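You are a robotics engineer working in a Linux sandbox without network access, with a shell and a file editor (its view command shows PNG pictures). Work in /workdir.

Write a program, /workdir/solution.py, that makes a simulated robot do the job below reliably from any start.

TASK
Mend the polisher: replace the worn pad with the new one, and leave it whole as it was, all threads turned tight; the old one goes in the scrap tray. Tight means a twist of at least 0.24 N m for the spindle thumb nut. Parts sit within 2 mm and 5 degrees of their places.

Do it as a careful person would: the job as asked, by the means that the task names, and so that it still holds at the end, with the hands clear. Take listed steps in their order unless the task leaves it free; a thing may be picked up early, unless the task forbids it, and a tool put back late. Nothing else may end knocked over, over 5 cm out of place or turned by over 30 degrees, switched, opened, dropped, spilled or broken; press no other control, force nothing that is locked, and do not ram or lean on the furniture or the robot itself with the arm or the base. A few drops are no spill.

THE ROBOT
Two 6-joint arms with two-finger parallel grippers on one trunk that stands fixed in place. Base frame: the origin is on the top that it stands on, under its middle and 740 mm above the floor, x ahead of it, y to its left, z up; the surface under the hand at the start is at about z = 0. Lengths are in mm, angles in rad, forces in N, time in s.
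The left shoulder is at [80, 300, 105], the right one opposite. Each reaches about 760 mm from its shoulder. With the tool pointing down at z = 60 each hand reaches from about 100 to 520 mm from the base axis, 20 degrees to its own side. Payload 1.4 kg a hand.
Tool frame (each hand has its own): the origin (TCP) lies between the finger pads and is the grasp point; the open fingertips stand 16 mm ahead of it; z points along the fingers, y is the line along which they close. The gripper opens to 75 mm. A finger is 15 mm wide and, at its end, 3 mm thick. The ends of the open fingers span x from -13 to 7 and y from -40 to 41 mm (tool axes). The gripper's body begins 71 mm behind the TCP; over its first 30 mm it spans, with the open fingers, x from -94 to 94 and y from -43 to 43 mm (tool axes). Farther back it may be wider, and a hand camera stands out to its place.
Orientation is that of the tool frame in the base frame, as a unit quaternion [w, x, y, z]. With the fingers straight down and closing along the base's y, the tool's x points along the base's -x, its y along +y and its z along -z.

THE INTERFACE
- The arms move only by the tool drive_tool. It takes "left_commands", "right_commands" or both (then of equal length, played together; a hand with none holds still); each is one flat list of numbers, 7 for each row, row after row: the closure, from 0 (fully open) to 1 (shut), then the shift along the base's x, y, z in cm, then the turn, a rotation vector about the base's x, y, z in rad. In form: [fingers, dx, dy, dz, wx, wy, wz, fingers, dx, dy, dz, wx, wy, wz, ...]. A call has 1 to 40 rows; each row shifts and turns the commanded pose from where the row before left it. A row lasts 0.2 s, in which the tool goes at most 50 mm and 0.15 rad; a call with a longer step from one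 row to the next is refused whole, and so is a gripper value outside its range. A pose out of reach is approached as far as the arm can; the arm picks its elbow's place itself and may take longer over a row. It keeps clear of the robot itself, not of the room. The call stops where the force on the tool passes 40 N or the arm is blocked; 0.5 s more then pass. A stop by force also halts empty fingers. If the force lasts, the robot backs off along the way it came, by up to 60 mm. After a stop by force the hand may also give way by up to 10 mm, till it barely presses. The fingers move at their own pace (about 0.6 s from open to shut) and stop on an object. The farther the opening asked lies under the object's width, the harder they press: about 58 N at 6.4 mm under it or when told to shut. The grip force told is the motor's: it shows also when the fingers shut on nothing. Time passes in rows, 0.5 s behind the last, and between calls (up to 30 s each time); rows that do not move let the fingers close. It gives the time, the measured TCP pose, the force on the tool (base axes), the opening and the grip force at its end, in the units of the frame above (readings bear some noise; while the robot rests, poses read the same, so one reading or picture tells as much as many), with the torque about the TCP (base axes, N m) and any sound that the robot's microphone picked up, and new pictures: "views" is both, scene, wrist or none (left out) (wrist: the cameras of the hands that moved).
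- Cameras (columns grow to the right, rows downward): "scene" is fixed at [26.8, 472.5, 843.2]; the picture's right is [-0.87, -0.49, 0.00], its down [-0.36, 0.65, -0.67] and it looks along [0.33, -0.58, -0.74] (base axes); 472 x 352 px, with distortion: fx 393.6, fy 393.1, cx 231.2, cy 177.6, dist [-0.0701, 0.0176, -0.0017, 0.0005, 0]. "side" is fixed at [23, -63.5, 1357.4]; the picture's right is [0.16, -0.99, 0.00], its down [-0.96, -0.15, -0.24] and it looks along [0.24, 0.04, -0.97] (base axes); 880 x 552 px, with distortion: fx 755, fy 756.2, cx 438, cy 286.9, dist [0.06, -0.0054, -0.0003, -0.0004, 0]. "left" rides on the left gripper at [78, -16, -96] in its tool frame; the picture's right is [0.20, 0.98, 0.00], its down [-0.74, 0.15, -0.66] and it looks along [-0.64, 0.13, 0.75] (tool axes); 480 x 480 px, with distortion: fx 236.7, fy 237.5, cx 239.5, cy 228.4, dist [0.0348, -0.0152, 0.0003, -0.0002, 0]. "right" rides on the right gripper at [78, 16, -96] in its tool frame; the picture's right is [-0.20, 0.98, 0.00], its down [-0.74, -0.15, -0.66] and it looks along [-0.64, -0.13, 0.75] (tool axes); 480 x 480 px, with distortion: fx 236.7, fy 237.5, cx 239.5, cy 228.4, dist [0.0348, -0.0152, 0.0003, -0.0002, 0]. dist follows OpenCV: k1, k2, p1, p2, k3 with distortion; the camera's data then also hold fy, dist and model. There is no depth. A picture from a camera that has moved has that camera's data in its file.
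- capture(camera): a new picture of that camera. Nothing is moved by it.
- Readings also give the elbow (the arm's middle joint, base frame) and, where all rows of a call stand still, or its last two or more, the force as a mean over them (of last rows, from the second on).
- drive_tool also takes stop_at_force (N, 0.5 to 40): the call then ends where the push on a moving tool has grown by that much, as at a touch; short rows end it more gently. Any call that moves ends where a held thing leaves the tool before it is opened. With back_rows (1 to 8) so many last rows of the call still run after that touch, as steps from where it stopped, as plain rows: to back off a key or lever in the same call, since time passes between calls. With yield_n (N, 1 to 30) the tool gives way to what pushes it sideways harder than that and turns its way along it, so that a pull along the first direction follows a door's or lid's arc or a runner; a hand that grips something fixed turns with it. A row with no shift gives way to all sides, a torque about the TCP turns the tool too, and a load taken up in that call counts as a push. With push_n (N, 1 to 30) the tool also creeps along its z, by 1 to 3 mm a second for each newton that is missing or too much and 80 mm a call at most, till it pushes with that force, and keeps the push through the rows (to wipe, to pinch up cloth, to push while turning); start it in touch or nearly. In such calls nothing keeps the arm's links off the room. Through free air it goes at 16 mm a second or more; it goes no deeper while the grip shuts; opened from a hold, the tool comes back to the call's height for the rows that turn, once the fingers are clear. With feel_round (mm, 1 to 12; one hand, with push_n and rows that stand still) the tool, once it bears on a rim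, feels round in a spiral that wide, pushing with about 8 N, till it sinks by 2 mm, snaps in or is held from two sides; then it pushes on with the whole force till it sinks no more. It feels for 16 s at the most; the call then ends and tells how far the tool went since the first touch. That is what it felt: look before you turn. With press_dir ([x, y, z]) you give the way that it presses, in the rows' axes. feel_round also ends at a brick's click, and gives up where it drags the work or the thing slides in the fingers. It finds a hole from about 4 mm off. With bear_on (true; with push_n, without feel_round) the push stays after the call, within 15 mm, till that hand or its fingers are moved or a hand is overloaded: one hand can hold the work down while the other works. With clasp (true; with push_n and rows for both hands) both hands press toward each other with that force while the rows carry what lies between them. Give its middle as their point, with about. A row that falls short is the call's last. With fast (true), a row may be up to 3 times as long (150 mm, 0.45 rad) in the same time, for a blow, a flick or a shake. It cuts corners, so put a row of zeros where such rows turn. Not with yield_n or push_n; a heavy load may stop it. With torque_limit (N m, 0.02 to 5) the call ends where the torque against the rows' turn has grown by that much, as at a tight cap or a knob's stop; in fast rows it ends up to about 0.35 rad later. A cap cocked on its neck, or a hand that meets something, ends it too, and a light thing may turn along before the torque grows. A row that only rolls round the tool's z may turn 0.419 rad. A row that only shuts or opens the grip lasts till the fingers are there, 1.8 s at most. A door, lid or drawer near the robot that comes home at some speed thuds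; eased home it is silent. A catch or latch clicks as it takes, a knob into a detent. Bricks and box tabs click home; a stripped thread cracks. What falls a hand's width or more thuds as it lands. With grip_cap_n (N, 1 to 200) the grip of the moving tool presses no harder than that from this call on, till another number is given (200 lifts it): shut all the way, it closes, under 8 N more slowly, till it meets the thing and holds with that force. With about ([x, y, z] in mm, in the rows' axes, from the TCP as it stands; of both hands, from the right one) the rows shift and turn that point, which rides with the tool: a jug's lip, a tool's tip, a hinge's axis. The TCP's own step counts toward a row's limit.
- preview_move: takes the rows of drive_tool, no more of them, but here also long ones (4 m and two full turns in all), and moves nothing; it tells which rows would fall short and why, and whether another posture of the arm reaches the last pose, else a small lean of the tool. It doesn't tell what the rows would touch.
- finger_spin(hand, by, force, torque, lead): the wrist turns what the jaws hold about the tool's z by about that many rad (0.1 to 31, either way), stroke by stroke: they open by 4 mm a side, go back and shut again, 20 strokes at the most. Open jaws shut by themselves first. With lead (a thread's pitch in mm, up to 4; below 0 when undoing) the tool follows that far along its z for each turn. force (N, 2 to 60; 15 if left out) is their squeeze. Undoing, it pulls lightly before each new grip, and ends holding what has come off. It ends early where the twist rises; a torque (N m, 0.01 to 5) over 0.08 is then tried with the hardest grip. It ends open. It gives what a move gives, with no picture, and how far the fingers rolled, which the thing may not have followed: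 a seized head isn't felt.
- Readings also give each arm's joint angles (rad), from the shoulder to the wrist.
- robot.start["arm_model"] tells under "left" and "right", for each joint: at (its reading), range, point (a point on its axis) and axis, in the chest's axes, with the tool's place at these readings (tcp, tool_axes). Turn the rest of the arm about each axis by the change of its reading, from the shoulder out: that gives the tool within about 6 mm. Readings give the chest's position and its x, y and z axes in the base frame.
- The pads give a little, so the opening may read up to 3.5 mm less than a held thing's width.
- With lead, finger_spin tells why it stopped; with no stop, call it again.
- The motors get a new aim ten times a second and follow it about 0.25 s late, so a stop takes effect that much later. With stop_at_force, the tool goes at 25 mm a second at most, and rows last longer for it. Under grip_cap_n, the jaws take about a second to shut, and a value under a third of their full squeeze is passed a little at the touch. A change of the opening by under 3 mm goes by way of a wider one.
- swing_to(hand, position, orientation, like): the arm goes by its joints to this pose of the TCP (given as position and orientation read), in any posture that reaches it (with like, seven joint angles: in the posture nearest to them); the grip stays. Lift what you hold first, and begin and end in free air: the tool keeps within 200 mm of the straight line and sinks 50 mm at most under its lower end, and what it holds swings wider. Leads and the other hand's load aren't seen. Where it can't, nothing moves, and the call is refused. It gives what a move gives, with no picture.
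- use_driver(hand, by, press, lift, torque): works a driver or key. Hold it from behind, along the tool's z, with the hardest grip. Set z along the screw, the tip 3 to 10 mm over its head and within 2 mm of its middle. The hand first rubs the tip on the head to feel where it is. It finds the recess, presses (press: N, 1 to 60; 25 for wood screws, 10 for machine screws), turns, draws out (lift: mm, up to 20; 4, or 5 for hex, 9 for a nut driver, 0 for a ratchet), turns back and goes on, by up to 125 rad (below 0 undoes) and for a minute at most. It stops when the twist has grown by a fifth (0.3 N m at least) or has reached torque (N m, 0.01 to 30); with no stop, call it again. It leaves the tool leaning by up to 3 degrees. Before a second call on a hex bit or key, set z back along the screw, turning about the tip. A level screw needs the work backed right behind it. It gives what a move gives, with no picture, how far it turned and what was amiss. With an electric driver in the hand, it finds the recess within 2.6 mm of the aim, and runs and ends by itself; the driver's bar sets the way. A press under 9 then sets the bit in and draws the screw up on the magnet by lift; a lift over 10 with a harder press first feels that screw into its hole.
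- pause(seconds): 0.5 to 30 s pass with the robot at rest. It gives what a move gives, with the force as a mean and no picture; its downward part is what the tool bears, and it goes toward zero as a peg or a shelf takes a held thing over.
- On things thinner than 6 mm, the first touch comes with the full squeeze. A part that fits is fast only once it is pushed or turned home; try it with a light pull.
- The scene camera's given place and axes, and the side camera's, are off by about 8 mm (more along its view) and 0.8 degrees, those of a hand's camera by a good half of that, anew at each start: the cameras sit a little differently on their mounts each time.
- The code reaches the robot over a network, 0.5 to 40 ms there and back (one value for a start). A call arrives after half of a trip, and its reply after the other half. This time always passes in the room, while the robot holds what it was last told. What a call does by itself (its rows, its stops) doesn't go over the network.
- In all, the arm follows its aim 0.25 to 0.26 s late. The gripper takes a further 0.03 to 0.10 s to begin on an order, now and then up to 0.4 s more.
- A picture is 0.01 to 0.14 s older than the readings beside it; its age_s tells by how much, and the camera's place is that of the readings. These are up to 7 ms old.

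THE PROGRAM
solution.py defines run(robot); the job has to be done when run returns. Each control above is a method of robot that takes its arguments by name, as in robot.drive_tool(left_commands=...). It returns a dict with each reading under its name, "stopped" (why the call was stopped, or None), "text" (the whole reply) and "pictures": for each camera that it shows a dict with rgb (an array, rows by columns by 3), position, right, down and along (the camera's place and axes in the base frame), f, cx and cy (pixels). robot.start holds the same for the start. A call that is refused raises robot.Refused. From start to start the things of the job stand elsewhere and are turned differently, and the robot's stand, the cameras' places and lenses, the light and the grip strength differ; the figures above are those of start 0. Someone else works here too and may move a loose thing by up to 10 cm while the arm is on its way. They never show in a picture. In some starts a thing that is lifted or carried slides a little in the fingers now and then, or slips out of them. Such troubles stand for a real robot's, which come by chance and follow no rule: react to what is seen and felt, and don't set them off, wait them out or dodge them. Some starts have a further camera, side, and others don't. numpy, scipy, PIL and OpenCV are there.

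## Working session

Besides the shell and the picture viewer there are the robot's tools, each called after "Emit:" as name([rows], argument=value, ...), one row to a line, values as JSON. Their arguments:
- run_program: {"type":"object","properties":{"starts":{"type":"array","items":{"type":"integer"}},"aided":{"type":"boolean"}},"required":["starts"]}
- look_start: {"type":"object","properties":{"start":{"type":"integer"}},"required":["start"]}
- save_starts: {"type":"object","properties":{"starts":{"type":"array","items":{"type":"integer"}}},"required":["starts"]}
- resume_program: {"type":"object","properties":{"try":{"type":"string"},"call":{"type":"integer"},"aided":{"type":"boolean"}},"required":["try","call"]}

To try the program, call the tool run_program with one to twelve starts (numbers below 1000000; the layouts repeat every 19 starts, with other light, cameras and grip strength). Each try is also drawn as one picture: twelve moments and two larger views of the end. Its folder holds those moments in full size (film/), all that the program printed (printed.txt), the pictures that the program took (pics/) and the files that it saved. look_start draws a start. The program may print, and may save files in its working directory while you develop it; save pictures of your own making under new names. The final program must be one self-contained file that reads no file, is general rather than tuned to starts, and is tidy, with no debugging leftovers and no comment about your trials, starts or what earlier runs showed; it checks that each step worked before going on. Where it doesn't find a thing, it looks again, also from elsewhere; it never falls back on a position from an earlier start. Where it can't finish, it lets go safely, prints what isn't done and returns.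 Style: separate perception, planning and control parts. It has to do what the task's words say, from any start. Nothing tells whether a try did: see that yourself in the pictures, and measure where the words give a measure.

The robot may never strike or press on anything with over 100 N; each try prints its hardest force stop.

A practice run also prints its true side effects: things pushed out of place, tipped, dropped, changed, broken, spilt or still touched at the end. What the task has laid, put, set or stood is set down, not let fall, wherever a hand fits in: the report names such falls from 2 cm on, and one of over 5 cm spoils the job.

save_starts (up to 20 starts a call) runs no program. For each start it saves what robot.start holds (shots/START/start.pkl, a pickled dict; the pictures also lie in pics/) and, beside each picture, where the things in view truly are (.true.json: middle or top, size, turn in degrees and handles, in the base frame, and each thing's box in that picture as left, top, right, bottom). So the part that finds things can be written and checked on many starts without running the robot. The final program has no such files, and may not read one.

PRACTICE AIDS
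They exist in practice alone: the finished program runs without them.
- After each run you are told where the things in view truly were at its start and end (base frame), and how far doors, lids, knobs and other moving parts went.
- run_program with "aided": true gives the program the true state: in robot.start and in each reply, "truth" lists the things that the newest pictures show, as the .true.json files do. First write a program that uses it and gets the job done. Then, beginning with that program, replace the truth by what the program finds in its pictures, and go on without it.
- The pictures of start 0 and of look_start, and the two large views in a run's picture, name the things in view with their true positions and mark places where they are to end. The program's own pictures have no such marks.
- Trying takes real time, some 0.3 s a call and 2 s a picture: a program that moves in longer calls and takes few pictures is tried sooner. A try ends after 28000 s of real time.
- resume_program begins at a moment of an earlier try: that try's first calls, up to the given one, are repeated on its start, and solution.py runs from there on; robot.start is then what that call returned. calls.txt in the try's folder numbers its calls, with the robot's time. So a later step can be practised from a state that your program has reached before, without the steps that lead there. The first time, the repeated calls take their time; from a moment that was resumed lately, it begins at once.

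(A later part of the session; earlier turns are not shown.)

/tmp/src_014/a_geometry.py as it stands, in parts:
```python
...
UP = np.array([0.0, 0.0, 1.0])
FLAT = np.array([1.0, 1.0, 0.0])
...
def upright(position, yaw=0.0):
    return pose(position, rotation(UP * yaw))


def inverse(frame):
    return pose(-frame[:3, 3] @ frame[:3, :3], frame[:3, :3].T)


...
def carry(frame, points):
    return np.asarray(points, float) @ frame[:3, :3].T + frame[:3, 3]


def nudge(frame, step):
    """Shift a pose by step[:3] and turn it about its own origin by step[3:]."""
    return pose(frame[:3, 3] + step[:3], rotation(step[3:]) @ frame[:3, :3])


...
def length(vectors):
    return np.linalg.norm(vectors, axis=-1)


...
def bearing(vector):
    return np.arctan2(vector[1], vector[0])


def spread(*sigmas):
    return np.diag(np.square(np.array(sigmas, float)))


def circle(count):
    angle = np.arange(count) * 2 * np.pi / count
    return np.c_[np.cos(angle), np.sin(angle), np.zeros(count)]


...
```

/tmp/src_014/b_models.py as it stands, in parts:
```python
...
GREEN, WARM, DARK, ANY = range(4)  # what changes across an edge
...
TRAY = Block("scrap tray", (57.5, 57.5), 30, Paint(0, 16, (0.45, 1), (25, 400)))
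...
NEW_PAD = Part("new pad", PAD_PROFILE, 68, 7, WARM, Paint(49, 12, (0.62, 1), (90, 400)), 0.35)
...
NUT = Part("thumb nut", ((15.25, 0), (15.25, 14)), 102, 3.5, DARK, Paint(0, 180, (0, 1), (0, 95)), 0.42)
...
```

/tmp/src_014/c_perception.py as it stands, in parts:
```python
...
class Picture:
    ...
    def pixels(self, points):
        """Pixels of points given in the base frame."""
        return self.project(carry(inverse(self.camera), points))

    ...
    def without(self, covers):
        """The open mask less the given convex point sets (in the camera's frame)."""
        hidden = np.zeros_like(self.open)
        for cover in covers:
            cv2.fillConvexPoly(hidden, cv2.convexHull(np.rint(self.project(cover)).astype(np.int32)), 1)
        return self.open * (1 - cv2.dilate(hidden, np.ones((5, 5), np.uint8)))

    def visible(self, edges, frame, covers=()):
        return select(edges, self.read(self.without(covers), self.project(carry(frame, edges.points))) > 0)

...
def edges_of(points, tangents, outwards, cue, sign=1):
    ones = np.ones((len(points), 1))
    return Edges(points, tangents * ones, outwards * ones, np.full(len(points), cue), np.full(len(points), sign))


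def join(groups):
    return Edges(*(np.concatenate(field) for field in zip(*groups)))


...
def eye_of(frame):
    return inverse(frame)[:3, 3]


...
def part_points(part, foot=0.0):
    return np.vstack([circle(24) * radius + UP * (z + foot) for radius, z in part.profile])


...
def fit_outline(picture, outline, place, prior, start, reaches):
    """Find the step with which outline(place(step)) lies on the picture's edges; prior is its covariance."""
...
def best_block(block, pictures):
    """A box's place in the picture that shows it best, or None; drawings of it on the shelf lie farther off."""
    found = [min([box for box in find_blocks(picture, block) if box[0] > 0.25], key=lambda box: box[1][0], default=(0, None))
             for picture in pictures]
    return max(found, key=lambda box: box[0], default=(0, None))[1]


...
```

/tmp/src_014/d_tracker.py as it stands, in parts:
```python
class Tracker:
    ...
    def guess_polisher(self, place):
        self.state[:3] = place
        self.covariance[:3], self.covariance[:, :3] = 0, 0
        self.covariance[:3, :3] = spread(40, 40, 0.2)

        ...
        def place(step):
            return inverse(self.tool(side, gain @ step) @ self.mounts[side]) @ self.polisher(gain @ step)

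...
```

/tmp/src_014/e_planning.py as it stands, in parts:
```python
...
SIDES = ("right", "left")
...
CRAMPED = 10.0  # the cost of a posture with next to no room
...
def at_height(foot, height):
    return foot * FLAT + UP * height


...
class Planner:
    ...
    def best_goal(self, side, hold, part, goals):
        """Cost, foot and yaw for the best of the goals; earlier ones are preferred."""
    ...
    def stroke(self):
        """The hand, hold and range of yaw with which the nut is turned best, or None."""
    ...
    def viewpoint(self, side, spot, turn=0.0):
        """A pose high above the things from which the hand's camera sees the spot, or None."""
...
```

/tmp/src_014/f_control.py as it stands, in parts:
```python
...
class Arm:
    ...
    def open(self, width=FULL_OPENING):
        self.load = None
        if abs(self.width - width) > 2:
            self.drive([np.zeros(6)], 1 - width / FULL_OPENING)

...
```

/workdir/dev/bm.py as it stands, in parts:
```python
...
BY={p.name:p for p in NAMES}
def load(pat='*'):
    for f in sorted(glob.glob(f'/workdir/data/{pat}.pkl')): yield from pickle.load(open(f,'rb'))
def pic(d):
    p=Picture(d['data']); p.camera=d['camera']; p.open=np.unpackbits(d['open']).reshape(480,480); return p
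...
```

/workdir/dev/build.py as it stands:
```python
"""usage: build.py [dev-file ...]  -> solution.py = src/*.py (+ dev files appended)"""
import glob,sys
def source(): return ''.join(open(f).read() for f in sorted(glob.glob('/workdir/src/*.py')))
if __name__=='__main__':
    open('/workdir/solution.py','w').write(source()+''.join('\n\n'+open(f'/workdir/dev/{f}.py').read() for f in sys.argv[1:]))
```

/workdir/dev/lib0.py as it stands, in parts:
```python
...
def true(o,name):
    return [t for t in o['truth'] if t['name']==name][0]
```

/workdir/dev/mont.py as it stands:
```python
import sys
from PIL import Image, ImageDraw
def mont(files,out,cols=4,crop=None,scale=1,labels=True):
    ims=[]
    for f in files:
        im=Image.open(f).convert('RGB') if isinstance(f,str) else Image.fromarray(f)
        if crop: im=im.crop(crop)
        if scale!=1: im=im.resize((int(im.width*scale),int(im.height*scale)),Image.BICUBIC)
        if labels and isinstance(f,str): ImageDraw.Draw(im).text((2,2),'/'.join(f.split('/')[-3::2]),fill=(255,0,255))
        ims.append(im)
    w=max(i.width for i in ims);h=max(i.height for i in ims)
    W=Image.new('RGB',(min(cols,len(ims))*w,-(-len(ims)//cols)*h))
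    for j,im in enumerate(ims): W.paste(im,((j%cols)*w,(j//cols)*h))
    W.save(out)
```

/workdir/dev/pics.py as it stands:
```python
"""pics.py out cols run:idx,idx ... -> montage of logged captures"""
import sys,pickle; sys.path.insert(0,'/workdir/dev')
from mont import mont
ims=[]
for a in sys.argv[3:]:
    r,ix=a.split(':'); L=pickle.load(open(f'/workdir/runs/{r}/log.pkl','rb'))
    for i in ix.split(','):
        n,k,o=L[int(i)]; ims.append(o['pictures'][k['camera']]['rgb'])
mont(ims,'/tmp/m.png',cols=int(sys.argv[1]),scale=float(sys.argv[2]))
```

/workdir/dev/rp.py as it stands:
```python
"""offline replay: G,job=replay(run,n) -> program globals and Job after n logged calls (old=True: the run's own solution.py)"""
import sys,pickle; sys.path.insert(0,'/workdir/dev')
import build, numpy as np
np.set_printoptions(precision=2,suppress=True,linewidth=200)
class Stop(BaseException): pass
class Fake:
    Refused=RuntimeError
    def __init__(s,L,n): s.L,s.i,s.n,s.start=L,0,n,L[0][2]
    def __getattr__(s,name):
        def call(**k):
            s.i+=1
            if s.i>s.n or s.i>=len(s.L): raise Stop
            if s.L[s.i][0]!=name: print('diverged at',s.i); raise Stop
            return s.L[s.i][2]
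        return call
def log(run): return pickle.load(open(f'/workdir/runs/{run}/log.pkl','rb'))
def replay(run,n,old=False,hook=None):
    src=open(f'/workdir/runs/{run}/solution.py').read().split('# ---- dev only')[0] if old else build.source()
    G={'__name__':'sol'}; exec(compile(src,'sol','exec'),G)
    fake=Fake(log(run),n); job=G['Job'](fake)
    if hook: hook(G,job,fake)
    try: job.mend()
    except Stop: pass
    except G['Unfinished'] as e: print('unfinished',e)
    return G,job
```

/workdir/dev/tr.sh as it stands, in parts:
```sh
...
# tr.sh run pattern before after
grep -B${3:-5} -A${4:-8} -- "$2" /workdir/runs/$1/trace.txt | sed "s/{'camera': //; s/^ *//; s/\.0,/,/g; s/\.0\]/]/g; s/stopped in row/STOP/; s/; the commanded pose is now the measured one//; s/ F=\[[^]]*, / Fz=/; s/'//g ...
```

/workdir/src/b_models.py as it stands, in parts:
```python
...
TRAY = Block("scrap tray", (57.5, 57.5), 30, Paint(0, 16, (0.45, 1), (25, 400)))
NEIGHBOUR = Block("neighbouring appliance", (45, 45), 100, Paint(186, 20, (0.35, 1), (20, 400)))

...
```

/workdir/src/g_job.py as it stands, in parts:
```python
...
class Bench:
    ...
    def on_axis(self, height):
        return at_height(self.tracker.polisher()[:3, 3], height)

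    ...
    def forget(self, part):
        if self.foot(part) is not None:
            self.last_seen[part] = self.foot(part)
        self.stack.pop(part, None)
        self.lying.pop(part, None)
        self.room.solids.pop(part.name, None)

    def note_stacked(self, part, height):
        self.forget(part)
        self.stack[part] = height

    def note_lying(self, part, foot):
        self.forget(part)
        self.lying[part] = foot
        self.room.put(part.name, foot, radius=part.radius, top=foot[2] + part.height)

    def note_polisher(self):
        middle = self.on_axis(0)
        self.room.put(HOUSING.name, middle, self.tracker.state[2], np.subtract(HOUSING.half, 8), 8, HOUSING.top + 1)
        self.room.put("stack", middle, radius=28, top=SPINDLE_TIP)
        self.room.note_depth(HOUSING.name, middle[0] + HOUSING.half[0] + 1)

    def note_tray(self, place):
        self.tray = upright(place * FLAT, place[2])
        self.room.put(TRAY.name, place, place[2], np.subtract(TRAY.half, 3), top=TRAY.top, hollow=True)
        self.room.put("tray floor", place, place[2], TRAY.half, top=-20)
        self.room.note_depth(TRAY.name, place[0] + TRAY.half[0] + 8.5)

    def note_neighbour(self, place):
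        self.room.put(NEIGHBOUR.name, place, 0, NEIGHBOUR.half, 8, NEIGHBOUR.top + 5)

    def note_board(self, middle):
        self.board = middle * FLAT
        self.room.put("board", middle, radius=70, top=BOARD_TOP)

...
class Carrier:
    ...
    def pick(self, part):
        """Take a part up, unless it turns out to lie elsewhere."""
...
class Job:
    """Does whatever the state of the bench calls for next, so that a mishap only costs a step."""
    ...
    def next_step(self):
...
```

```bash
cd /workdir; for s in 3 6; do tail -14 runs/015_start$s/trace.txt | sed "s/{'camera': //; s/  */ /g; s/'//g; s/\.0,/,/g; s/\.0\]/]/g" | cut -c1-140; done; python - <<'E'
import pickle
for s in (1,3,6,8,9,11):
    L=pickle.load(open(f'/workdir/runs/015_start{s}/log.pkl','rb'))
    print(s,[(i,k['camera'][0]) for i,(n,k,o) in enumerate(L) if n=='capture'][-22:])
E
```

```text
 on_spindle clamp flange -> False share 1.00 z 0.0
 sight clamp flange [260. 0. 0.] 480 -> 0.00 None 
 #281 t=451.8 l n=12 c=0.30 d=[ 7.9 4.4 -0. ] w=-1.40 p=[163.9, -11.7, 183.9] F=[1.2, -1.8, 3] Mz=0.05 W=52.9 nut 7.0/-31.0
 #282 capture left} [(w pad, [168, 0, 81], 0), (lange, [68, -4, 5], 0), (b nut, [198, 131, 7], 0), (n pad, [307, 150, 17], 0)]
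 observe left -> True share 1.00 moved [ 0.8 -1.4 0.3 -0.2 -0. 0.2] pol [171.3 3.7]
 on_spindle clamp flange -> False share 1.00 z 0.0
 sight clamp flange [260. 0. 0.] 480 -> 0.71 [71.9 -4. 0.1] 
== pick clamp flange
 pick clamp flange [71.9 -4. 0.1] inf -> None 
 pick clamp flange [71.9 -4. 0.1] -> None 
!! pick Unfinished(no hand can get at the clamp flange)
== clear_hands
== withdraw
 #283 t=458.4 l n=16 c=0.30 d=[ 78. 324.3 2.5] w=2.03 p=[243, 313.6, 188.3] F=[-1.3, 1.2, -3.2] Mz=-0.03 W=52.9 nut 7.0/-31.0
 #193 capture right} [(w pad, [255, -24, 81], 0), (lange, [189, -43, 56], 180), (b nut, [135, 0, 7], 0), (n pad, [347, 164, 17], 0)]
 observe right -> True share 0.90 moved [ 0.4 1. -0.5 0.1 -0. 0.2] pol [252.6 -31.4]
 sight clamp flange [185.9 -50. 52.1] 60 -> 0.00 None 
 #194 t=309.9 r n=3 c=0.23 d=[-0.2 -0.7 58.5] w=0.00 p=[178.1, -40.2, 144.2] F=[0.7, -0.3, -1.5] Mz=0.04 W=57.8 
 #195 capture right} [(w pad, [255, -24, 81], 0), (lange, [189, -43, 56], 180), (b nut, [135, 0, 7], 0), (n pad, [347, 164, 17], 0)]
 observe right -> True share 0.93 moved [-0.1 0.1 0. 0. 0. -0. ] pol [252.6 -31.4]
 sight clamp flange [185.9 -50. 52.1] 125 -> 0.25 [161. -37.2 0.2] 
== pick clamp flange
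 pick clamp flange [161. -37.2 0.2] inf -> None 
 pick clamp flange [161. -37.2 0.2] -> None 
!! pick Unfinished(no hand can get at the clamp flange)
== clear_hands
== withdraw
 #196 t=317.1 r n=24 c=0.23 d=[ 57.6 -273. 39.9] w=-2.97 p=[234.7, -313.1, 186.1] F=[0.4, 0.4, 0.9] Mz=0.01 W=57.8 nut 7.0/-69.0
1 [(204, 's'), (205, 's'), (210, 'l'), (212, 'l'), (216, 'r'), (218, 'r'), (225, 's'), (226, 's'), (231, 'l'), (233, 'l'), (235, 'l'), (237, 'l'), (239, 'l'), (241, 'l'), (243, 'l'), (246, 'r'), (248, 'r'), (250, 'r'), (252, 'r'), (254, 'r'), (256, 'r'), (258, 'r')]
3 [(218, 'r'), (222, 'l'), (224, 'l'), (231, 's'), (232, 's'), (236, 'l'), (238, 'l'), (240, 'l'), (244, 'r'), (246, 'r'), (251, 's'), (252, 's'), (257, 'l'), (259, 'l'), (261, 'l'), (265, 'r'), (267, 'r'), (272, 's'), (273, 's'), (278, 'l'), (280, 'l'), (282, 'l')]
6 [(128, 'l'), (135, 'l'), (136, 'l'), (140, 'r'), (142, 'r'), (147, 'r'), (151, 'r'), (155, 'r'), (157, 'r'), (163, 'r'), (166, 'r'), (168, 'r'), (175, 's'), (176, 's'), (180, 'r'), (183, 'r'), (185, 'r'), (187, 'r'), (189, 'r'), (191, 'r'), (193, 'r'), (195, 'r')]
8 [(16, 'r'), (18, 'r'), (21, 'r'), (81, 'r'), (88, 'r'), (91, 'r'), (97, 's'), (98, 's'), (102, 'r'), (104, 'r'), (106, 'r'), (108, 'r'), (110, 'r'), (112, 'r'), (114, 'r'), (117, 'l'), (119, 'l'), (121, 'l'), (123, 'l'), (125, 'l'), (127, 'l'), (129, 'l')]
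9 [(220, 'l'), (227, 's'), (228, 's'), (233, 'r'), (237, 'l'), (239, 'l'), (245, 's'), (246, 's'), (251, 'r'), (253, 'r'), (255, 'r'), (257, 'r'), (259, 'r'), (261, 'r'), (263, 'r'), (266, 'l'), (268, 'l'), (270, 'l'), (272, 'l'), (274, 'l'), (276, 'l'), (278, 'l')]
11 [(162, 'r'), (164, 'r'), (168, 'r'), (178, 'r'), (182, 'l'), (184, 'l'), (191, 's'), (192, 's'), (196, 'l'), (198, 'l'), (200, 'l'), (202, 'l'), (204, 'l'), (206, 'l'), (208, 'l'), (211, 'r'), (213, 'r'), (215, 'r'), (217, 'r'), (219, 'r'), (221, 'r'), (223, 'r')]
```

```bash
cd /workdir; python dev/pics.py 4 0.8 015_start1:231,246 015_start8:102,117 015_start9:251,266 015_start11:200,211 015_start3:282 015_start6:191,193,195; grep -A14 '^DROP.*#176' runs/015_start6/trace.txt >/dev/null; grep -E 'sight|^   pick|^== ' runs/015_start6/trace.txt | tail -22 | cut -c1-110
```

```text
   sight clamp flange  [136.  -65.9  -1.1] 125 -> 0.98 [137.4 -66.4  -0.3] 
   sight clamp flange  [136.  -65.9  -1.1] 60 -> 0.62 [137.7 -68.    0.8] 
== recover 
== find clamp flange
   sight clamp flange  [260.   0.   0.] 480 -> 0.61 [185.8 -49.   51.3] 
== pick clamp flange
   pick clamp flange [185.8 -49.   51.3]  inf -> <right c0.6 tilt0.00 2.9> 
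   sight clamp flange  [185.8 -49.   51.3] 125 -> 0.43 [186.  -49.6  51.2] 
   sight clamp flange  [185.8 -49.   51.3] 60 -> 0.00 None 
   sight clamp flange  [185.8 -49.   51.3] 125 -> 0.19 [158.9 -40.5   0.3] 
== find clamp flange
   sight clamp flange  [260.   0.   0.] 480 -> 0.52 [185.9 -50.   52.1] 
== pick clamp flange
   pick clamp flange [185.9 -50.   52.1]  inf -> <right c0.6 tilt0.00 2.9> 
   sight clamp flange  [185.9 -50.   52.1] 125 -> 0.43 [186.2 -49.8  51.2] 
   sight clamp flange  [185.9 -50.   52.1] 60 -> 0.00 None 
   sight clamp flange  [185.9 -50.   52.1] 125 -> 0.25 [161.  -37.2   0.2] 
== pick clamp flange
   pick clamp flange [161.  -37.2   0.2]  inf -> None 
   pick clamp flange [161.  -37.2   0.2]  -> None 
== clear_hands
== withdraw
```

View /tmp/m.png

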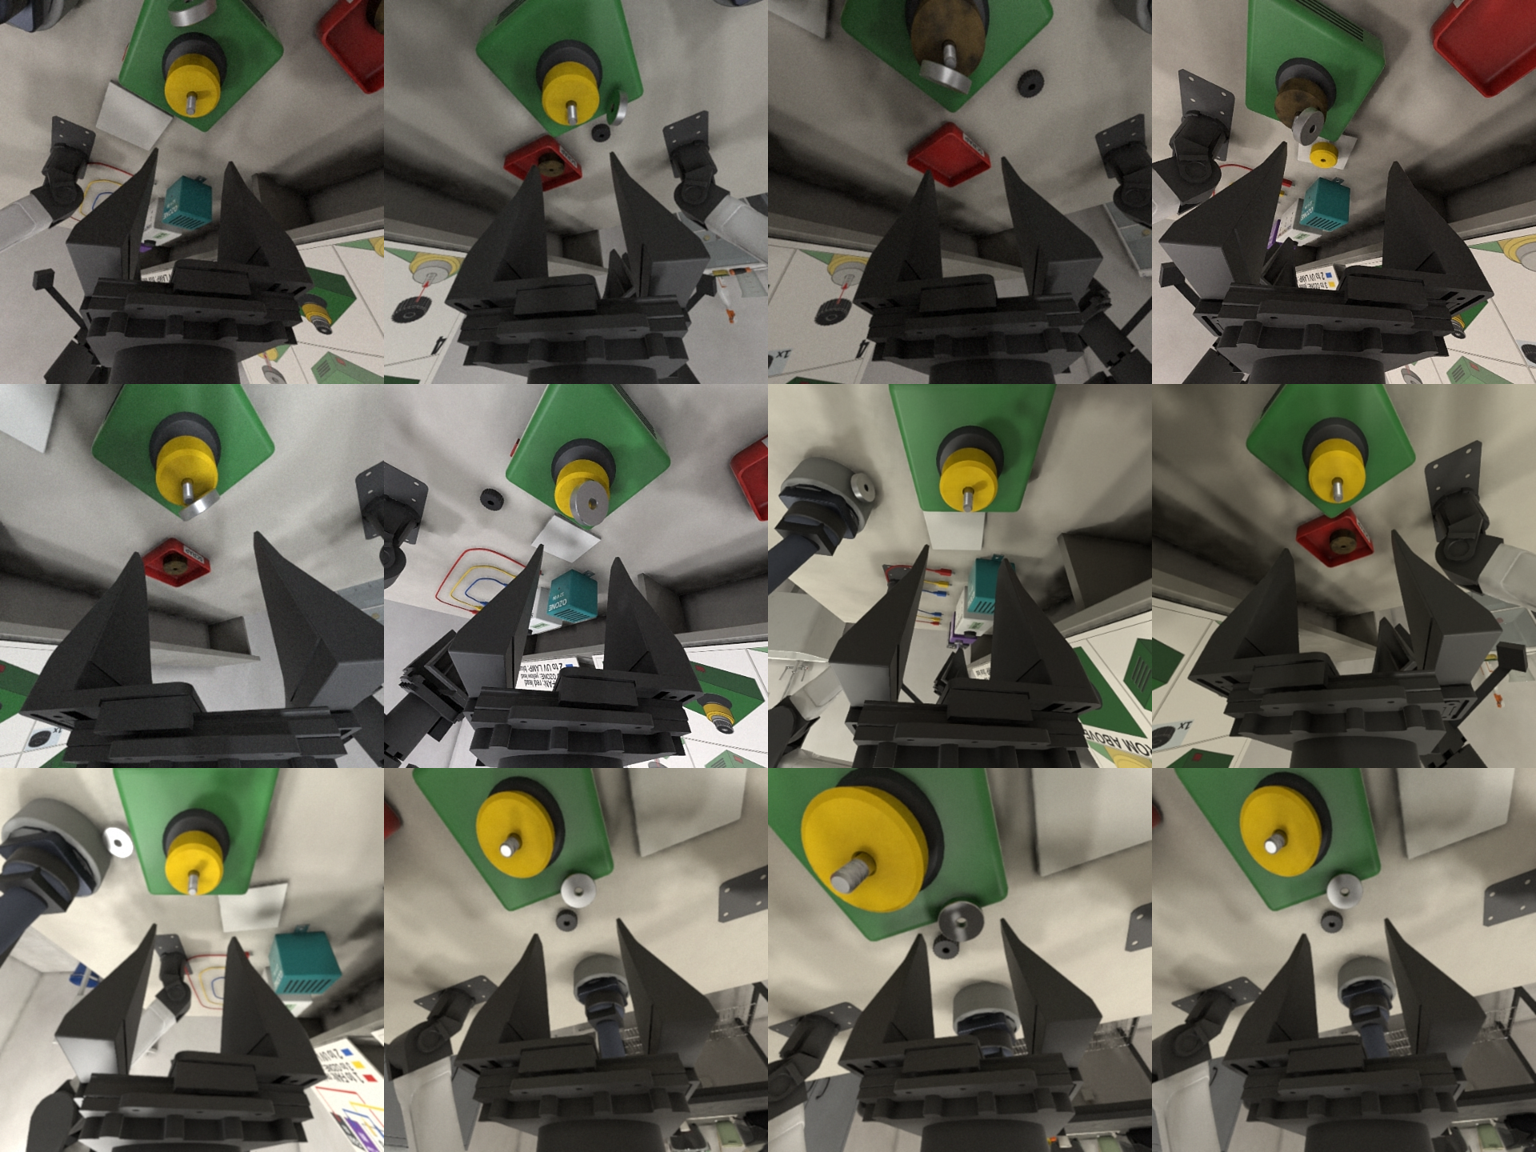

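```bash
cd /workdir
python - <<'E'
import pickle,glob,numpy as np,sys
sys.path.insert(0,'/workdir/dev')
for r in ('012_start14','012_start5','012_start7','013_start38'):
    L=pickle.load(open(f'/workdir/runs/{r}/log.pkl','rb')); seq=[]
    for n,k,o in L:
        for t in o.get('truth',[]):
            if t['name']=='clamp flange' and (not seq or abs(seq[-1]-t['tilt'])>60): seq.append(t['tilt'])
    print(r,seq)
# crops of the flange from near, both faces
import cv2
from mont import mont
import build
G={}; exec(build.source(),G)
out={0:[],180:[]}
for r in sorted(glob.glob('/workdir/runs/015_start*')):
    L=pickle.load(open(r+'/log.pkl','rb')); got={0:0,180:0}
    for n,k,o in L:
        if n=='capture' and k['camera'] in('left','right'):
            for t in o.get('truth',[]):
                if t['name']=='clamp flange' and t['tilt'] in(0,180) and got[t['tilt']]<1 and t['centre'][2]<60:
                    p=G['Picture'](o['pictures'][k['camera']]); c=np.array(t['centre'],float)
                    if np.linalg.norm(c-p.camera[:3,3])<150:
                        u=p.pixels(c[None])[0].astype(int)
                        im=np.pad(o['pictures'][k['camera']]['rgb'],((60,60),(60,60),(0,0)))[u[1]:u[1]+120,u[0]:u[0]+120]
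                        if im.shape[:2]==(120,120): out[t['tilt']].append(im); got[t['tilt']]+=1
mont(out[0][:8]+out[180][:8],'/tmp/m.png',cols=8,scale=1.5); print(len(out[0]),len(out[180]))
E
```

```text
012_start14 [0]
012_start5 [0]
012_start7 [0]
013_start38 [0]
8 8
```

View /tmp/m.png

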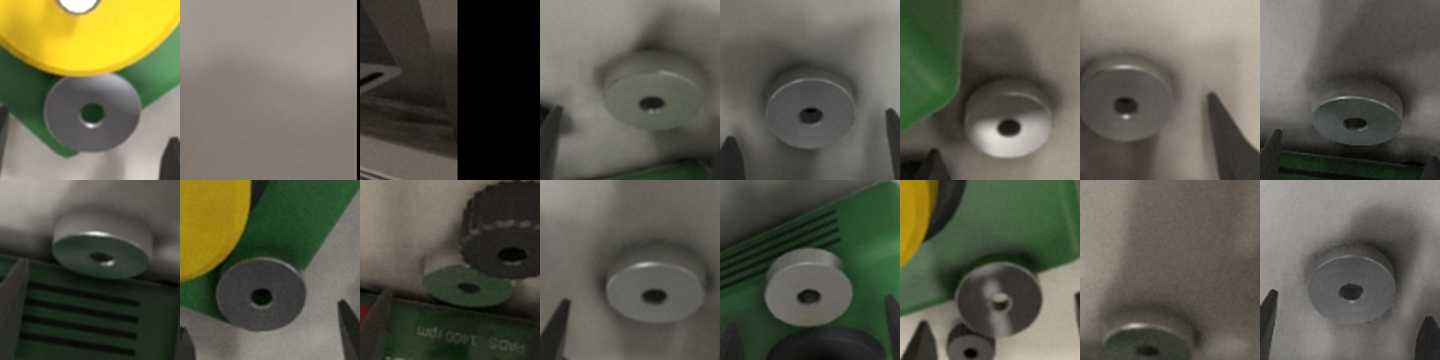

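```bash
cd /workdir; python - <<'E'
import json,glob,numpy as np,pickle
for s in range(19):
    T={}
    for f in glob.glob(f'shots/{s}/pics/*.true.json'):
        d=json.load(open(f)); d=d if isinstance(d,list) else d.get('things',d)
        for t in d: T[t['name']]=t
    st=pickle.load(open(f'shots/{s}/start.pkl','rb'))
    g=lambda n:(T[n].get('centre') or T[n].get('middle'))
    p=np.array(g('spindle polisher')); 
    print(s,'pol',p[:2],T['spindle polisher']['yaw'],'pad',g('new pad')[:2],'tray',g('scrap tray')[:2],T['scrap tray']['yaw'],'plug',g('red plug')[:2] if 'red plug' in T else None,'shelf',g('wiring chart')[0]-96 if 'wiring chart' in T else None, 'side' in st['pictures'])
E
```

```text
0 pol [217.  41.] -70.0 pad [335.0, -90.0] tray [475.0, 79.0] 65.0 plug [380.0, -240.0] shelf 545.0 True
1 pol [171.  17.] -91.0 pad [143.0, -131.0] tray [315.0, 160.0] -90.0 plug [230.0, -290.0] shelf 395.0 True
2 pol [310. -19.] -114.0 pad [227.0, -144.0] tray [315.0, 160.0] -90.0 plug [230.0, -290.0] shelf 395.0 True
3 pol [168.   0.] -98.0 pad [238.0, -146.0] tray [315.0, 160.0] -90.0 plug [230.0, -290.0] shelf 395.0 True
4 pol [323. -98.] -84.0 pad [216.0, -240.0] tray [315.0, 110.0] -90.0 plug [230.0, -340.0] shelf 395.0 True
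5 pol [284. -20.] -105.0 pad [320.0, -208.0] tray [415.0, 160.0] -90.0 plug [330.0, -290.0] shelf 495.0 True
6 pol [255. -23.] -94.0 pad [219.0, -169.0] tray [365.0, 160.0] -90.0 plug [280.0, -290.0] shelf 445.0 True
7 pol [ 284. -147.] -95.0 pad [247.0, -292.0] tray [365.0, 60.0] -90.0 plug [280.0, -390.0] shelf 445.0 True
8 pol [175. -99.] -84.0 pad [255.0, -223.0] tray [315.0, 60.0] -90.0 plug [230.0, -390.0] shelf 395.0 True
9 pol [230.  -5.] -88.0 pad [315.0, -152.0] tray [415.0, 160.0] -90.0 plug [330.0, -290.0] shelf 495.0 True
10 pol [287. 131.] -43.0 pad [321.0, -121.0] tray [465.0, 110.0] -90.0 plug [380.0, -340.0] shelf 545.0 True
11 pol [182. 105.] -79.0 pad [185.0, -45.0] tray [265.0, 260.0] -90.0 plug [180.0, -190.0] shelf 345.0 True
12 pol [195. -29.] -72.0 pad [321.0, -137.0] tray [471.0, -35.0] -8.0 plug [380.0, -340.0] shelf 545.0 True
13 pol [319.  43.] -118.0 pad [229.0, -77.0] tray [365.0, 210.0] -90.0 plug [280.0, -240.0] shelf 445.0 True
14 pol [177. -16.] -116.0 pad [216.0, -189.0] tray [315.0, 160.0] -90.0 plug [230.0, -290.0] shelf 395.0 True
15 pol [239. -37.] -88.0 pad [219.0, -186.0] tray [315.0, 110.0] -90.0 plug [230.0, -340.0] shelf 395.0 True
16 pol [399. -16.] -115.0 pad [314.0, -140.0] tray [415.0, 160.0] -90.0 plug [330.0, -290.0] shelf 498.0 True
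17 pol [254.   3.] -113.0 pad [245.0, -184.0] tray [415.0, 160.0] -90.0 plug [330.0, -290.0] shelf 495.0 True
18 pol [150.   2.] -92.0 pad [236.0, -170.0] tray [328.0, 14.0] -165.0 plug [230.0, -290.0] shelf 395.0 True
```

```bash
cd /workdir; cat > dev/lay.py <<'E'
"""offline: does the planner find a whole plan on made-up layouts? lay.py first last"""
import sys,pickle; sys.path.insert(0,'/workdir/dev')
import build, numpy as np
np.set_printoptions(precision=0,suppress=True,linewidth=200)
G={}; exec(build.source(),G); globals().update({k:v for k,v in G.items() if not k.startswith('__')})
class R:
    start=pickle.load(open('/workdir/shots/0/start.pkl','rb'))
def layout(rng):
    while True:
        shelf=rng.choice([345,395,395,445,495,545]); y0=rng.choice([-100,-50,0,0,50,100])
        tray=np.array([shelf-80,160+y0,0.]) 
        if rng.random()<.2: tray=np.array([rng.uniform(200,shelf-65),y0+rng.uniform(-60,200),rng.uniform(-1.5,1.5)])
        pol=np.array([rng.uniform(145,min(410,shelf-70)),y0+rng.uniform(-60,70) if rng.random()<.85 else y0+rng.uniform(-100,200),rng.uniform(-.8,.8)])
        a=rng.uniform(-2.3,-.65); pad=pol*FLAT+rng.uniform(145,200)*np.array([np.cos(a),np.sin(a),0])
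        plug=np.array([shelf-165,-290+y0,0])
        if length((tray-pol)[:2])<150 or length((tray-pad)[:2])<140 or not 135<pad[0]<shelf-75 or pad[1]<plug[1]+75 or length(pad-[80,-300,0])<130: continue
        return shelf,y0,pol,tray,pad,plug
def setup(L):
    shelf,y0,pol,tray,pad,plug=L
    job=Job(R); B=job.bench; P=job.hands.planner
    B.tracker.guess_polisher(pol); B.note_polisher(); B.note_tray(tray); B.note_board(pad); B.note_lying(NEW_PAD,at_height(pad,8))
    B.note_neighbour(np.array([shelf-55,plug[1]+40,0]))
    G['looks_bare']=lambda pic,spots,r:~((spots[:,1]<plug[1]+20+r)&(spots[:,0]>plug[0]-130-r))
    job.scout.overviews=[None]
    return job
def trial(L):
    job=setup(L); B=job.bench; P=job.hands.planner; C=job.carrier; notes=[]; worst=0
    for s in SIDES:
        n=sum(P.viewpoint(s,B.on_axis(0),t) is not None for t in (0,.5,-.5,.25,-.25))
        if n<2: notes.append(f'VIEW {s} {n}')
    st=P.stroke()
    if st is None: return 'NO STROKE',notes
    notes.append(f'stroke {np.ptp(st.yaws):.1f}')
    def deliver(part,side,hold):
        B.forget(part); goals,spots=C.goals(part)
        for places in (goals,spots):
            c,foot,yaw=P.best_goal(side,hold,part,places)
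            if c<np.inf:
                (B.note_stacked(part,foot[2]) if foot[2]>60 else B.note_lying(part,foot)); notes.append(f'>{foot[2]:.0f}:{c:.1f}'); return True
    B.nut_threaded=False
    if not deliver(NUT,st.side,st.hold): return 'NO NUT SPOT',notes
    for _ in range(12):
        step=job.next_step()
        if not hasattr(step,'args'): return 'ok',notes
        part=step.args[0]; plan=C.plan(part) if hasattr(C,'plan') else None
        if not hasattr(C,'plan'):
            goals,spots=C.goals(part)
            plan=P.pick(part,B.foot(part),goals,np.inf if part in B.lying else CRAMPED) or P.pick(part,B.foot(part),spots)
        if plan is None: return 'NO PICK '+part.name,notes
        notes.append(f'{part.name[:3]}{plan.side[0]}{plan.cost:.1f}'+('CRAMP' if plan.cost>CRAMPED else ''))
        if not deliver(part,plan.side,plan.hold): return 'NO GOAL '+part.name,notes
    return 'LOOP',notes
if __name__=='__main__':
  for i in range(int(sys.argv[1]),int(sys.argv[2])):
    L=layout(np.random.default_rng(i)); r,notes=trial(L); t=' '.join(notes)
    bad=r!='ok' or 'CRAMP' in t or 'VIEW' in t or float(notes[0].split()[1])<1.2
    print(i,r,*( (L[0],L[2][:2],round(L[2][2],1),L[3][:2],L[4][:2],t) if bad else ()),flush=True)
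E
(timeout 560 python dev/lay.py 0 60 > /tmp/l1.txt &  timeout 560 python dev/lay.py 60 120 > /tmp/l2.txt; wait); cat /tmp/l1.txt /tmp/l2.txt | wc -l;  cat /tmp/l1.txt /tmp/l2.txt | grep -v 'ok$'
```

```text
120
21 ok 495 [197. 169.] -0.5 [415. 260.] [313.  26.] VIEW left 0 stroke 4.0 >0:0.1 clal0.4 >0:0.2 worl2.3 >4:0.6 newl0.8 >68:0.1 clal0.4 >93:0.1 thul0.3 >102:0.2
30 ok 345 [187.  -9.] -0.0 [272. 182.] [ 147. -167.] stroke 4.0 >0:13.3 clal0.5 >0:0.1 worl2.2 >4:1.8 newr0.7 >68:0.0 clal0.6 >93:0.0 thur13.2CRAMP >102:0.4
40 NO PICK new pad 445 [328. -92.] -0.2 [365. 110.] [ 354. -265.] stroke 3.2 >0:0.0 clar0.6 >0:0.1 worl2.1 >4:0.6
41 ok 445 [174. 150.] -0.2 [365. 260.] [194. -27.] VIEW left 0 stroke 4.0 >0:0.3 clal0.5 >0:0.1 worl2.3 >4:0.6 newl0.7 >68:0.1 clal0.5 >93:0.1 thul0.4 >102:0.2
45 ok 545 [347.   6.] 0.4 [465. 160.] [ 445. -142.] stroke 2.4 >0:0.0 clal0.8 >0:0.0 worl2.2 >4:0.6 newr14.3CRAMP >68:0.0 clal0.8 >93:0.1 thul0.9 >102:0.1
46 NO PICK new pad 395 [297. -86.] 0.2 [315. 110.] [ 307. -259.] stroke 2.8 >0:0.1 clar0.6 >0:0.2 worl2.3 >4:0.6
64 ok 445 [160. 152.] -0.7 [365. 260.] [300.  40.] VIEW left 0 stroke 3.6 >0:0.4 clal0.6 >0:0.1 worl2.3 >4:0.6 newl0.8 >68:0.2 clal0.6 >93:0.2 thul0.8 >102:0.2
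77 ok 345 [177.  31.] -0.2 [265. 210.] [261. -93.] stroke 4.0 >0:0.7 clar0.8 >0:0.1 worl2.3 >4:0.7 newr13.2CRAMP >68:0.2 clar0.8 >93:0.0 thul0.8 >102:0.0
81 NO PICK new pad 345 [264.  -2.] 0.0 [265. 160.] [ 269. -152.] stroke 1.9 >0:0.3 clal1.8 >0:0.1 worl2.3 >4:0.5
102 ok 445 [170. 141.] 0.1 [365. 260.] [313.   2.] VIEW left 0 stroke 4.0 >0:0.4 clal0.5 >0:0.1 worl2.3 >4:0.6 newl1.0 >68:0.1 clal0.5 >93:0.1 thul0.6 >102:0.2
```

```bash
cd /workdir; cat > /tmp/q.py <<'E'
import sys; sys.path.insert(0,'/workdir/dev')
from rp import *
for r in ('012_start1','012_start5','012_start7','013_start30','013_start35','013_start38'):
    G,job=replay(r,24); R=job.bench.room
    T={t['name']:t['centre'] for t in log(r)[0][2]['truth']}
    n=R.solids.get('neighbouring appliance'); print(r,None if n is None else G['inverse'](n.frame)[:2,3],T['red plug'],T['new pad'],R.shelf)
E
python /tmp/q.py
```

```text
Traceback (most recent call last):
  File "/tmp/q.py", line 5, in <module>
    T={t['name']:t['centre'] for t in log(r)[0][2]['truth']}
                 ~^^^^^^^^^^
KeyError: 'centre'
```

View /workdir/shots/5/pics/000_side.png

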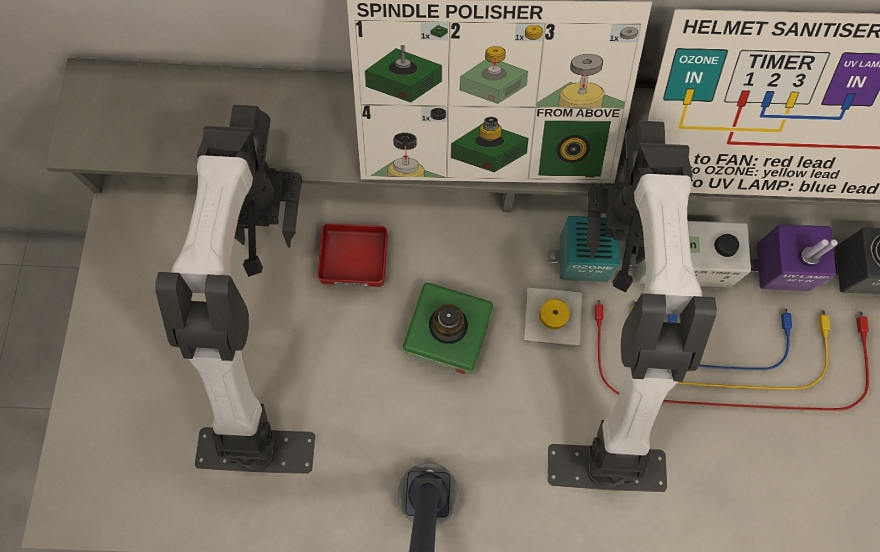

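```bash
cd /workdir; cat dev/b7.py dev/bm.py dev/ds.py; ls data | head -40 | tr '\n' ' '; python dev/pics.py 3 1 015_start7:216,218,231
```

```text
"""tray estimates against truth in set_down pictures"""
import sys; sys.path.insert(0,'/workdir/dev')
from bm import *
for d in load(sys.argv[1]):
    t,pol=d['truth'].get('scrap tray'),d['truth'].get('spindle polisher')
    if t is None or pol is None or d['caller'] not in('set_down','spot'): continue
    yaw=(d['pol'][2]-np.radians(pol['yaw'])+np.pi/4)%(np.pi/2)-np.pi/4
    c=carry(upright(d['pol']*FLAT,yaw),(np.array(t['centre'])-pol['centre'])*FLAT)
    if length((d['pose'][:3,3]-c)*FLAT)>45: continue
    p=pic(d)
    if d['load']: p.open=p.without([carry(inverse(p.camera)@d['pose']@d['hold'],part_points(BY[d['load']]))])
    B=find_blocks(p,TRAY); b=best_block(TRAY,[p])
    w=true_foot(d,WORN_PAD); own=d['pose']@d['hold'] if d['load'] else None
    print(d['run'][4:],d['i'],d['load'],[round(s,2) for s,_ in B],None if b is None else ((b-c)[:2],round(np.degrees(b[2]-yaw)-t['yaw'])%180),'cam err',None if own is None or w is None else (own[:3,3]-w))
"""helpers for the picture data set"""
import sys,pickle,glob; sys.path.insert(0,'/workdir/dev')
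import build; exec(build.source())
from mont import mont
np.set_printoptions(precision=1,suppress=True,linewidth=200)
NAMES={NUT:'spindle thumb nut',FLANGE:'clamp flange',WORN_PAD:'worn pad',NEW_PAD:'new pad'}
BY={p.name:p for p in NAMES}
def load(pat='*'):
    for f in sorted(glob.glob(f'/workdir/data/{pat}.pkl')): yield from pickle.load(open(f,'rb'))
def pic(d):
    p=Picture(d['data']); p.camera=d['camera']; p.open=np.unpackbits(d['open']).reshape(480,480); return p
def true_foot(d,part):
    t,pol=d['truth'].get(NAMES[part]),d['truth'].get('spindle polisher')
    if t is None or pol is None or t['tilt']>5: return None
    yaw=(d['pol'][2]-np.radians(pol['yaw'])+np.pi/4)%(np.pi/2)-np.pi/4
    return carry(upright(d['pol']*FLAT,yaw),np.array(t['centre'])-np.array(pol['centre'])*FLAT-UP*part.height/2)
def crop(p,point,size=60,out=240,marks=()):
    c=p.pixels(np.array(point)); s=size*p.focal[0]/carry(inverse(p.camera),point)[2]/2; k=out/2/s
    im=cv2.warpAffine(np.clip(p.rgb*1.3,0,255).astype(np.uint8),np.array([[k,0,out/2-k*c[0]],[0,k,out/2-k*c[1]]]),(out,out),flags=cv2.INTER_CUBIC)
    for m in marks: cv2.circle(im,tuple(np.rint((m-c)*k+out/2).astype(int).tolist()),1,(255,0,255),-1)
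    return im
"""ds.py run ... -> data/<run>.pkl : every Scout.look picture with tracked camera pose and truth"""
import sys,os,pickle; sys.path.insert(0,'/workdir/dev')
from rp import *
os.makedirs('/workdir/data',exist_ok=True)
for run in sys.argv[1:]:
    out=[]
    def hook(G,job,fake):
        f=G['Scout'].look
        def look(s,*a,**k):
            p=f(s,*a,**k); arm=s.hands.working; n,kw,o=fake.L[fake.i]
            out.append(dict(run=run,i=fake.i,caller=sys._getframe(1).f_code.co_name,side=arm.side,camera=p.camera.copy(),open=np.packbits(p.open),data=o['pictures'][arm.side],
                truth={t['name']:t for t in o.get('truth',[])},pol=s.tracker.state[:3].copy(),load=arm.load and arm.load.name,pose=arm.pose,hold=arm.hold,
                stack={k.name:v for k,v in s.bench.stack.items()},lying={k.name:v for k,v in s.bench.lying.items()},tray=s.bench.tray,board=s.bench.board,shelf=s.bench.room.shelf))
            return p
        G['Scout'].look=look
    replay(run,10**6,old=True,hook=hook)
    pickle.dump(out,open(f'/workdir/data/{run}.pkl','wb')); print(run,len(out))
011_start0.pkl 011_start1.pkl 011_start10.pkl 011_start11.pkl 011_start4.pkl 012_start12.pkl 012_start13.pkl 012_start14.pkl 012_start2.pkl 012_start3.pkl 012_start4.pkl 012_start5.pkl 012_start7.pkl 012_start8.pkl 
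```

View /tmp/m.png

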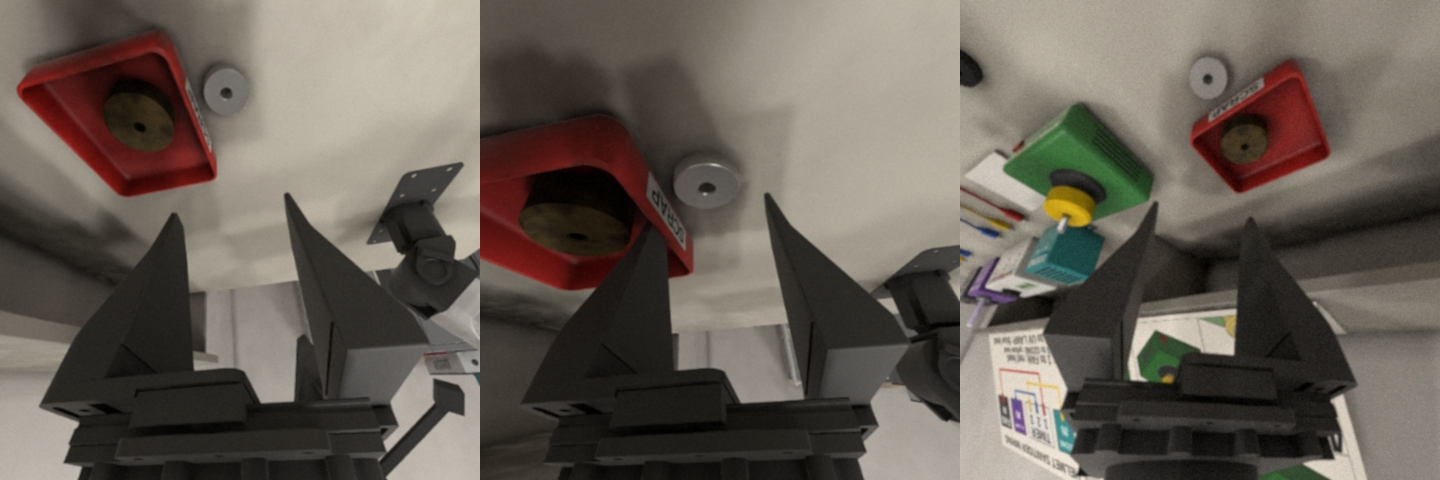

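```bash
cd /workdir; cat > /tmp/q.py <<'E'
import sys; sys.path.insert(0,'/workdir/dev')
from rp import *
G,job=replay('015_start7',209,old=True)
E
cat > dev/b8.py <<'E'
"""tray outline fit against truth"""
import sys; sys.path.insert(0,'/workdir/dev')
from bm import *
def tray_outline(eye,half,top,foot=0):
    groups=[]
    for out,depth,span in zip(circle(4),np.tile(half,2),np.tile(half[::-1],2)):
        along=np.cross(UP,out); far=eye@out<depth
        groups.append(edges_of(out*depth+UP*(top if far else foot)+np.outer(np.linspace(10-span,span-10,16),along),along,out+UP*(1 if far else -1),WARM))
    return join(groups)
def fit_tray(p,place,H=(60,55),top=30,foot=0):
    res=[]
    for k in (0,1):
        seen=inverse(p.camera)@upright(place*FLAT,place[2]+k*np.pi/2)
        f=fit_outline(p,lambda fr:p.visible(tray_outline(eye_of(fr),H,top,foot),fr),lambda s:seen@nudge(np.eye(4),s),spread(8,8,1,.002,.002,.1),np.zeros(6),(12,9,6,4,3,2))
        F=p.camera@seen@nudge(np.eye(4),f.step)
        res.append((f.share,np.r_[F[:2,3],bearing(F[:,0])],F[2,3]))
    return sorted(res,key=lambda r:-r[0])
if __name__=='__main__':
  E0=[];E1=[]
  for n,d in enumerate(load(sys.argv[1])):
    t,pol=d['truth'].get('scrap tray'),d['truth'].get('spindle polisher')
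    if t is None or pol is None or n%3: continue
    yaw=(d['pol'][2]-np.radians(pol['yaw'])+np.pi/4)%(np.pi/2)-np.pi/4
    c=carry(upright(d['pol']*FLAT,yaw),(np.array(t['centre'])-pol['centre'])*FLAT)
    p=pic(d)
    if d['load']: p.open=p.without([carry(inverse(p.camera)@d['pose']@d['hold'],part_points(BY[d['load']]))])
    b=best_block(TRAY,[p])
    if b is None: continue
    r=fit_tray(p,b)
    print(d['run'][4:],d['i'],d['caller'],int(length(p.camera[:3,3]-c)),(b-c)[:2],round(np.degrees(b[2]-yaw)-t['yaw']+45)%90-45,'|',round(r[0][0],2),round(r[1][0],2),(r[0][1]-c)[:2],round(np.degrees(r[0][1][2]-yaw)-t['yaw']+45)%180-45,round(r[0][2],1))
E
python dev/b8.py '012_start[2457]' 2>&1 | head -70
```

```text
start2 18 locate_polisher 342 [-0.8  1.3] 0 | 0.66 0.53 [1.2 5.3] 0 -1.9
start2 138 spot 359 [-1.5  3.9] 1 | 0.91 0.58 [2.7 5.9] 0 -1.5
start2 155 spot 419 [17.5 -2.3] -8 | 0.59 0.36 [22.8  3.8] 88 0.2
start2 170 spot 244 [-3.1  0.6] -1 | 0.69 0.62 [2.5 0.2] 0 -0.5
start2 192 put_on_spindle 302 [-4.8  3.5] 1 | 1.0 0.94 [-0.3  4.4] 0 0.1
start2 205 spot 423 [11.2 -3. ] -11 | 0.61 0.6 [21.5  2.1] 86 0.4
start2 216 put_on_spindle 295 [-1.8  1.1] -1 | 1.0 1.0 [-5.2 -1.2] 90 -0.1
start2 240 put_on_spindle 364 [-1.7  2.6] 1 | 0.65 0.63 [0.2 0. ] 0 0.1
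start4 18 locate_polisher 338 [-4.9  1.7] 1 | 1.0 1.0 [-6.2  0.8] 90 -0.0
start4 137 spot 408 [-6.6  3.3] 1 | 0.86 0.61 [0.8 8.5] 0 -1.9
start4 154 spot 356 [-5.7  3.1] 4 | 0.84 0.56 [-0.6  7.1] 1 -1.5
start4 169 spot 212 [-6.9  2.9] -1 | 1.0 0.76 [-3.6  2.7] 0 -0.5
start4 232 put_on_spindle 310 [-4.4  1.3] 3 | 1.0 1.0 [-7.  0.] 91 -0.0
start4 243 put_on_spindle 304 [-6.3  2.5] -1 | 1.0 1.0 [-7.2  0.1] 91 -0.0
start4 399 screw_on 371 [-0.3  3.5] 1 | 0.92 0.67 [3.3 1.3] 91 0.9
start5 16 locate_polisher 419 [0.3 1.1] -1 | 0.75 0.53 [3.8 5. ] 0 -0.8
start5 94 set_down 445 [1.5 4.8] 3 | 0.9 0.74 [3.9 5.3] 0 -0.5
start5 108 set_down 515 [-0.1 -1.5] 3 | 0.68 0.55 [27.3  1.7] 87 0.7
start5 123 set_down 248 [-11.8   6. ] 1 | 0.92 0.67 [-5.2  7.3] 0 -1.7
start5 164 hand_views 542 [-5.6 -5.5] 1 | 0.69 0.53 [-6.3 -0.3] 91 0.2
start5 178 hand_views 537 [-2.   4.4] -2 | 0.86 0.86 [-4.3  0.6] 90 -0.1
start5 192 spot 522 [-2.5  0.6] 1 | 0.55 0.5 [-4.5  4.1] 90 0.1
start5 205 put_on_spindle 387 [-1.3  2.3] 0 | 1.0 0.89 [2.6 4.9] 0 -0.0
start5 231 put_on_spindle 388 [-1.   2.9] -2 | 0.89 0.7 [2.9 5.2] 0 -0.7
start7 18 locate_polisher 360 [-0.8  3.3] -1 | 0.92 0.47 [2.5 5.6] 0 -1.4
start7 89 spot 443 [23.5  4.3] -11 | 0.74 0.66 [30.  8.] 87 0.2
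start7 136 put_on_spindle 365 [-1.2  3. ] 1 | 0.88 0.57 [3.3 7.1] 1 -1.6
start7 147 spot 334 [6.7 4.2] 1 | 0.86 0.56 [5.1 6.9] 0 -1.2
start7 164 put_on_spindle 351 [-2.1  3.9] 1 | 0.92 0.36 [2.3 6.5] 0 -1.8
start7 174 spot 392 [-7.8 15. ] 1 | 1.0 1.0 [-5.4 11.5] 86 0.0
start7 189 spot 349 [7.9 9.1] 5 | 1.0 0.79 [11.8  8.3] 0 -0.8
start7 204 put_on_spindle 362 [-4.   1.7] 1 | 0.97 0.64 [4.6 9. ] 0 -2.2
start7 282 screw_on 362 [-1.7  4.1] -2 | 0.98 0.7 [1.7 7. ] 0 -1.0
```

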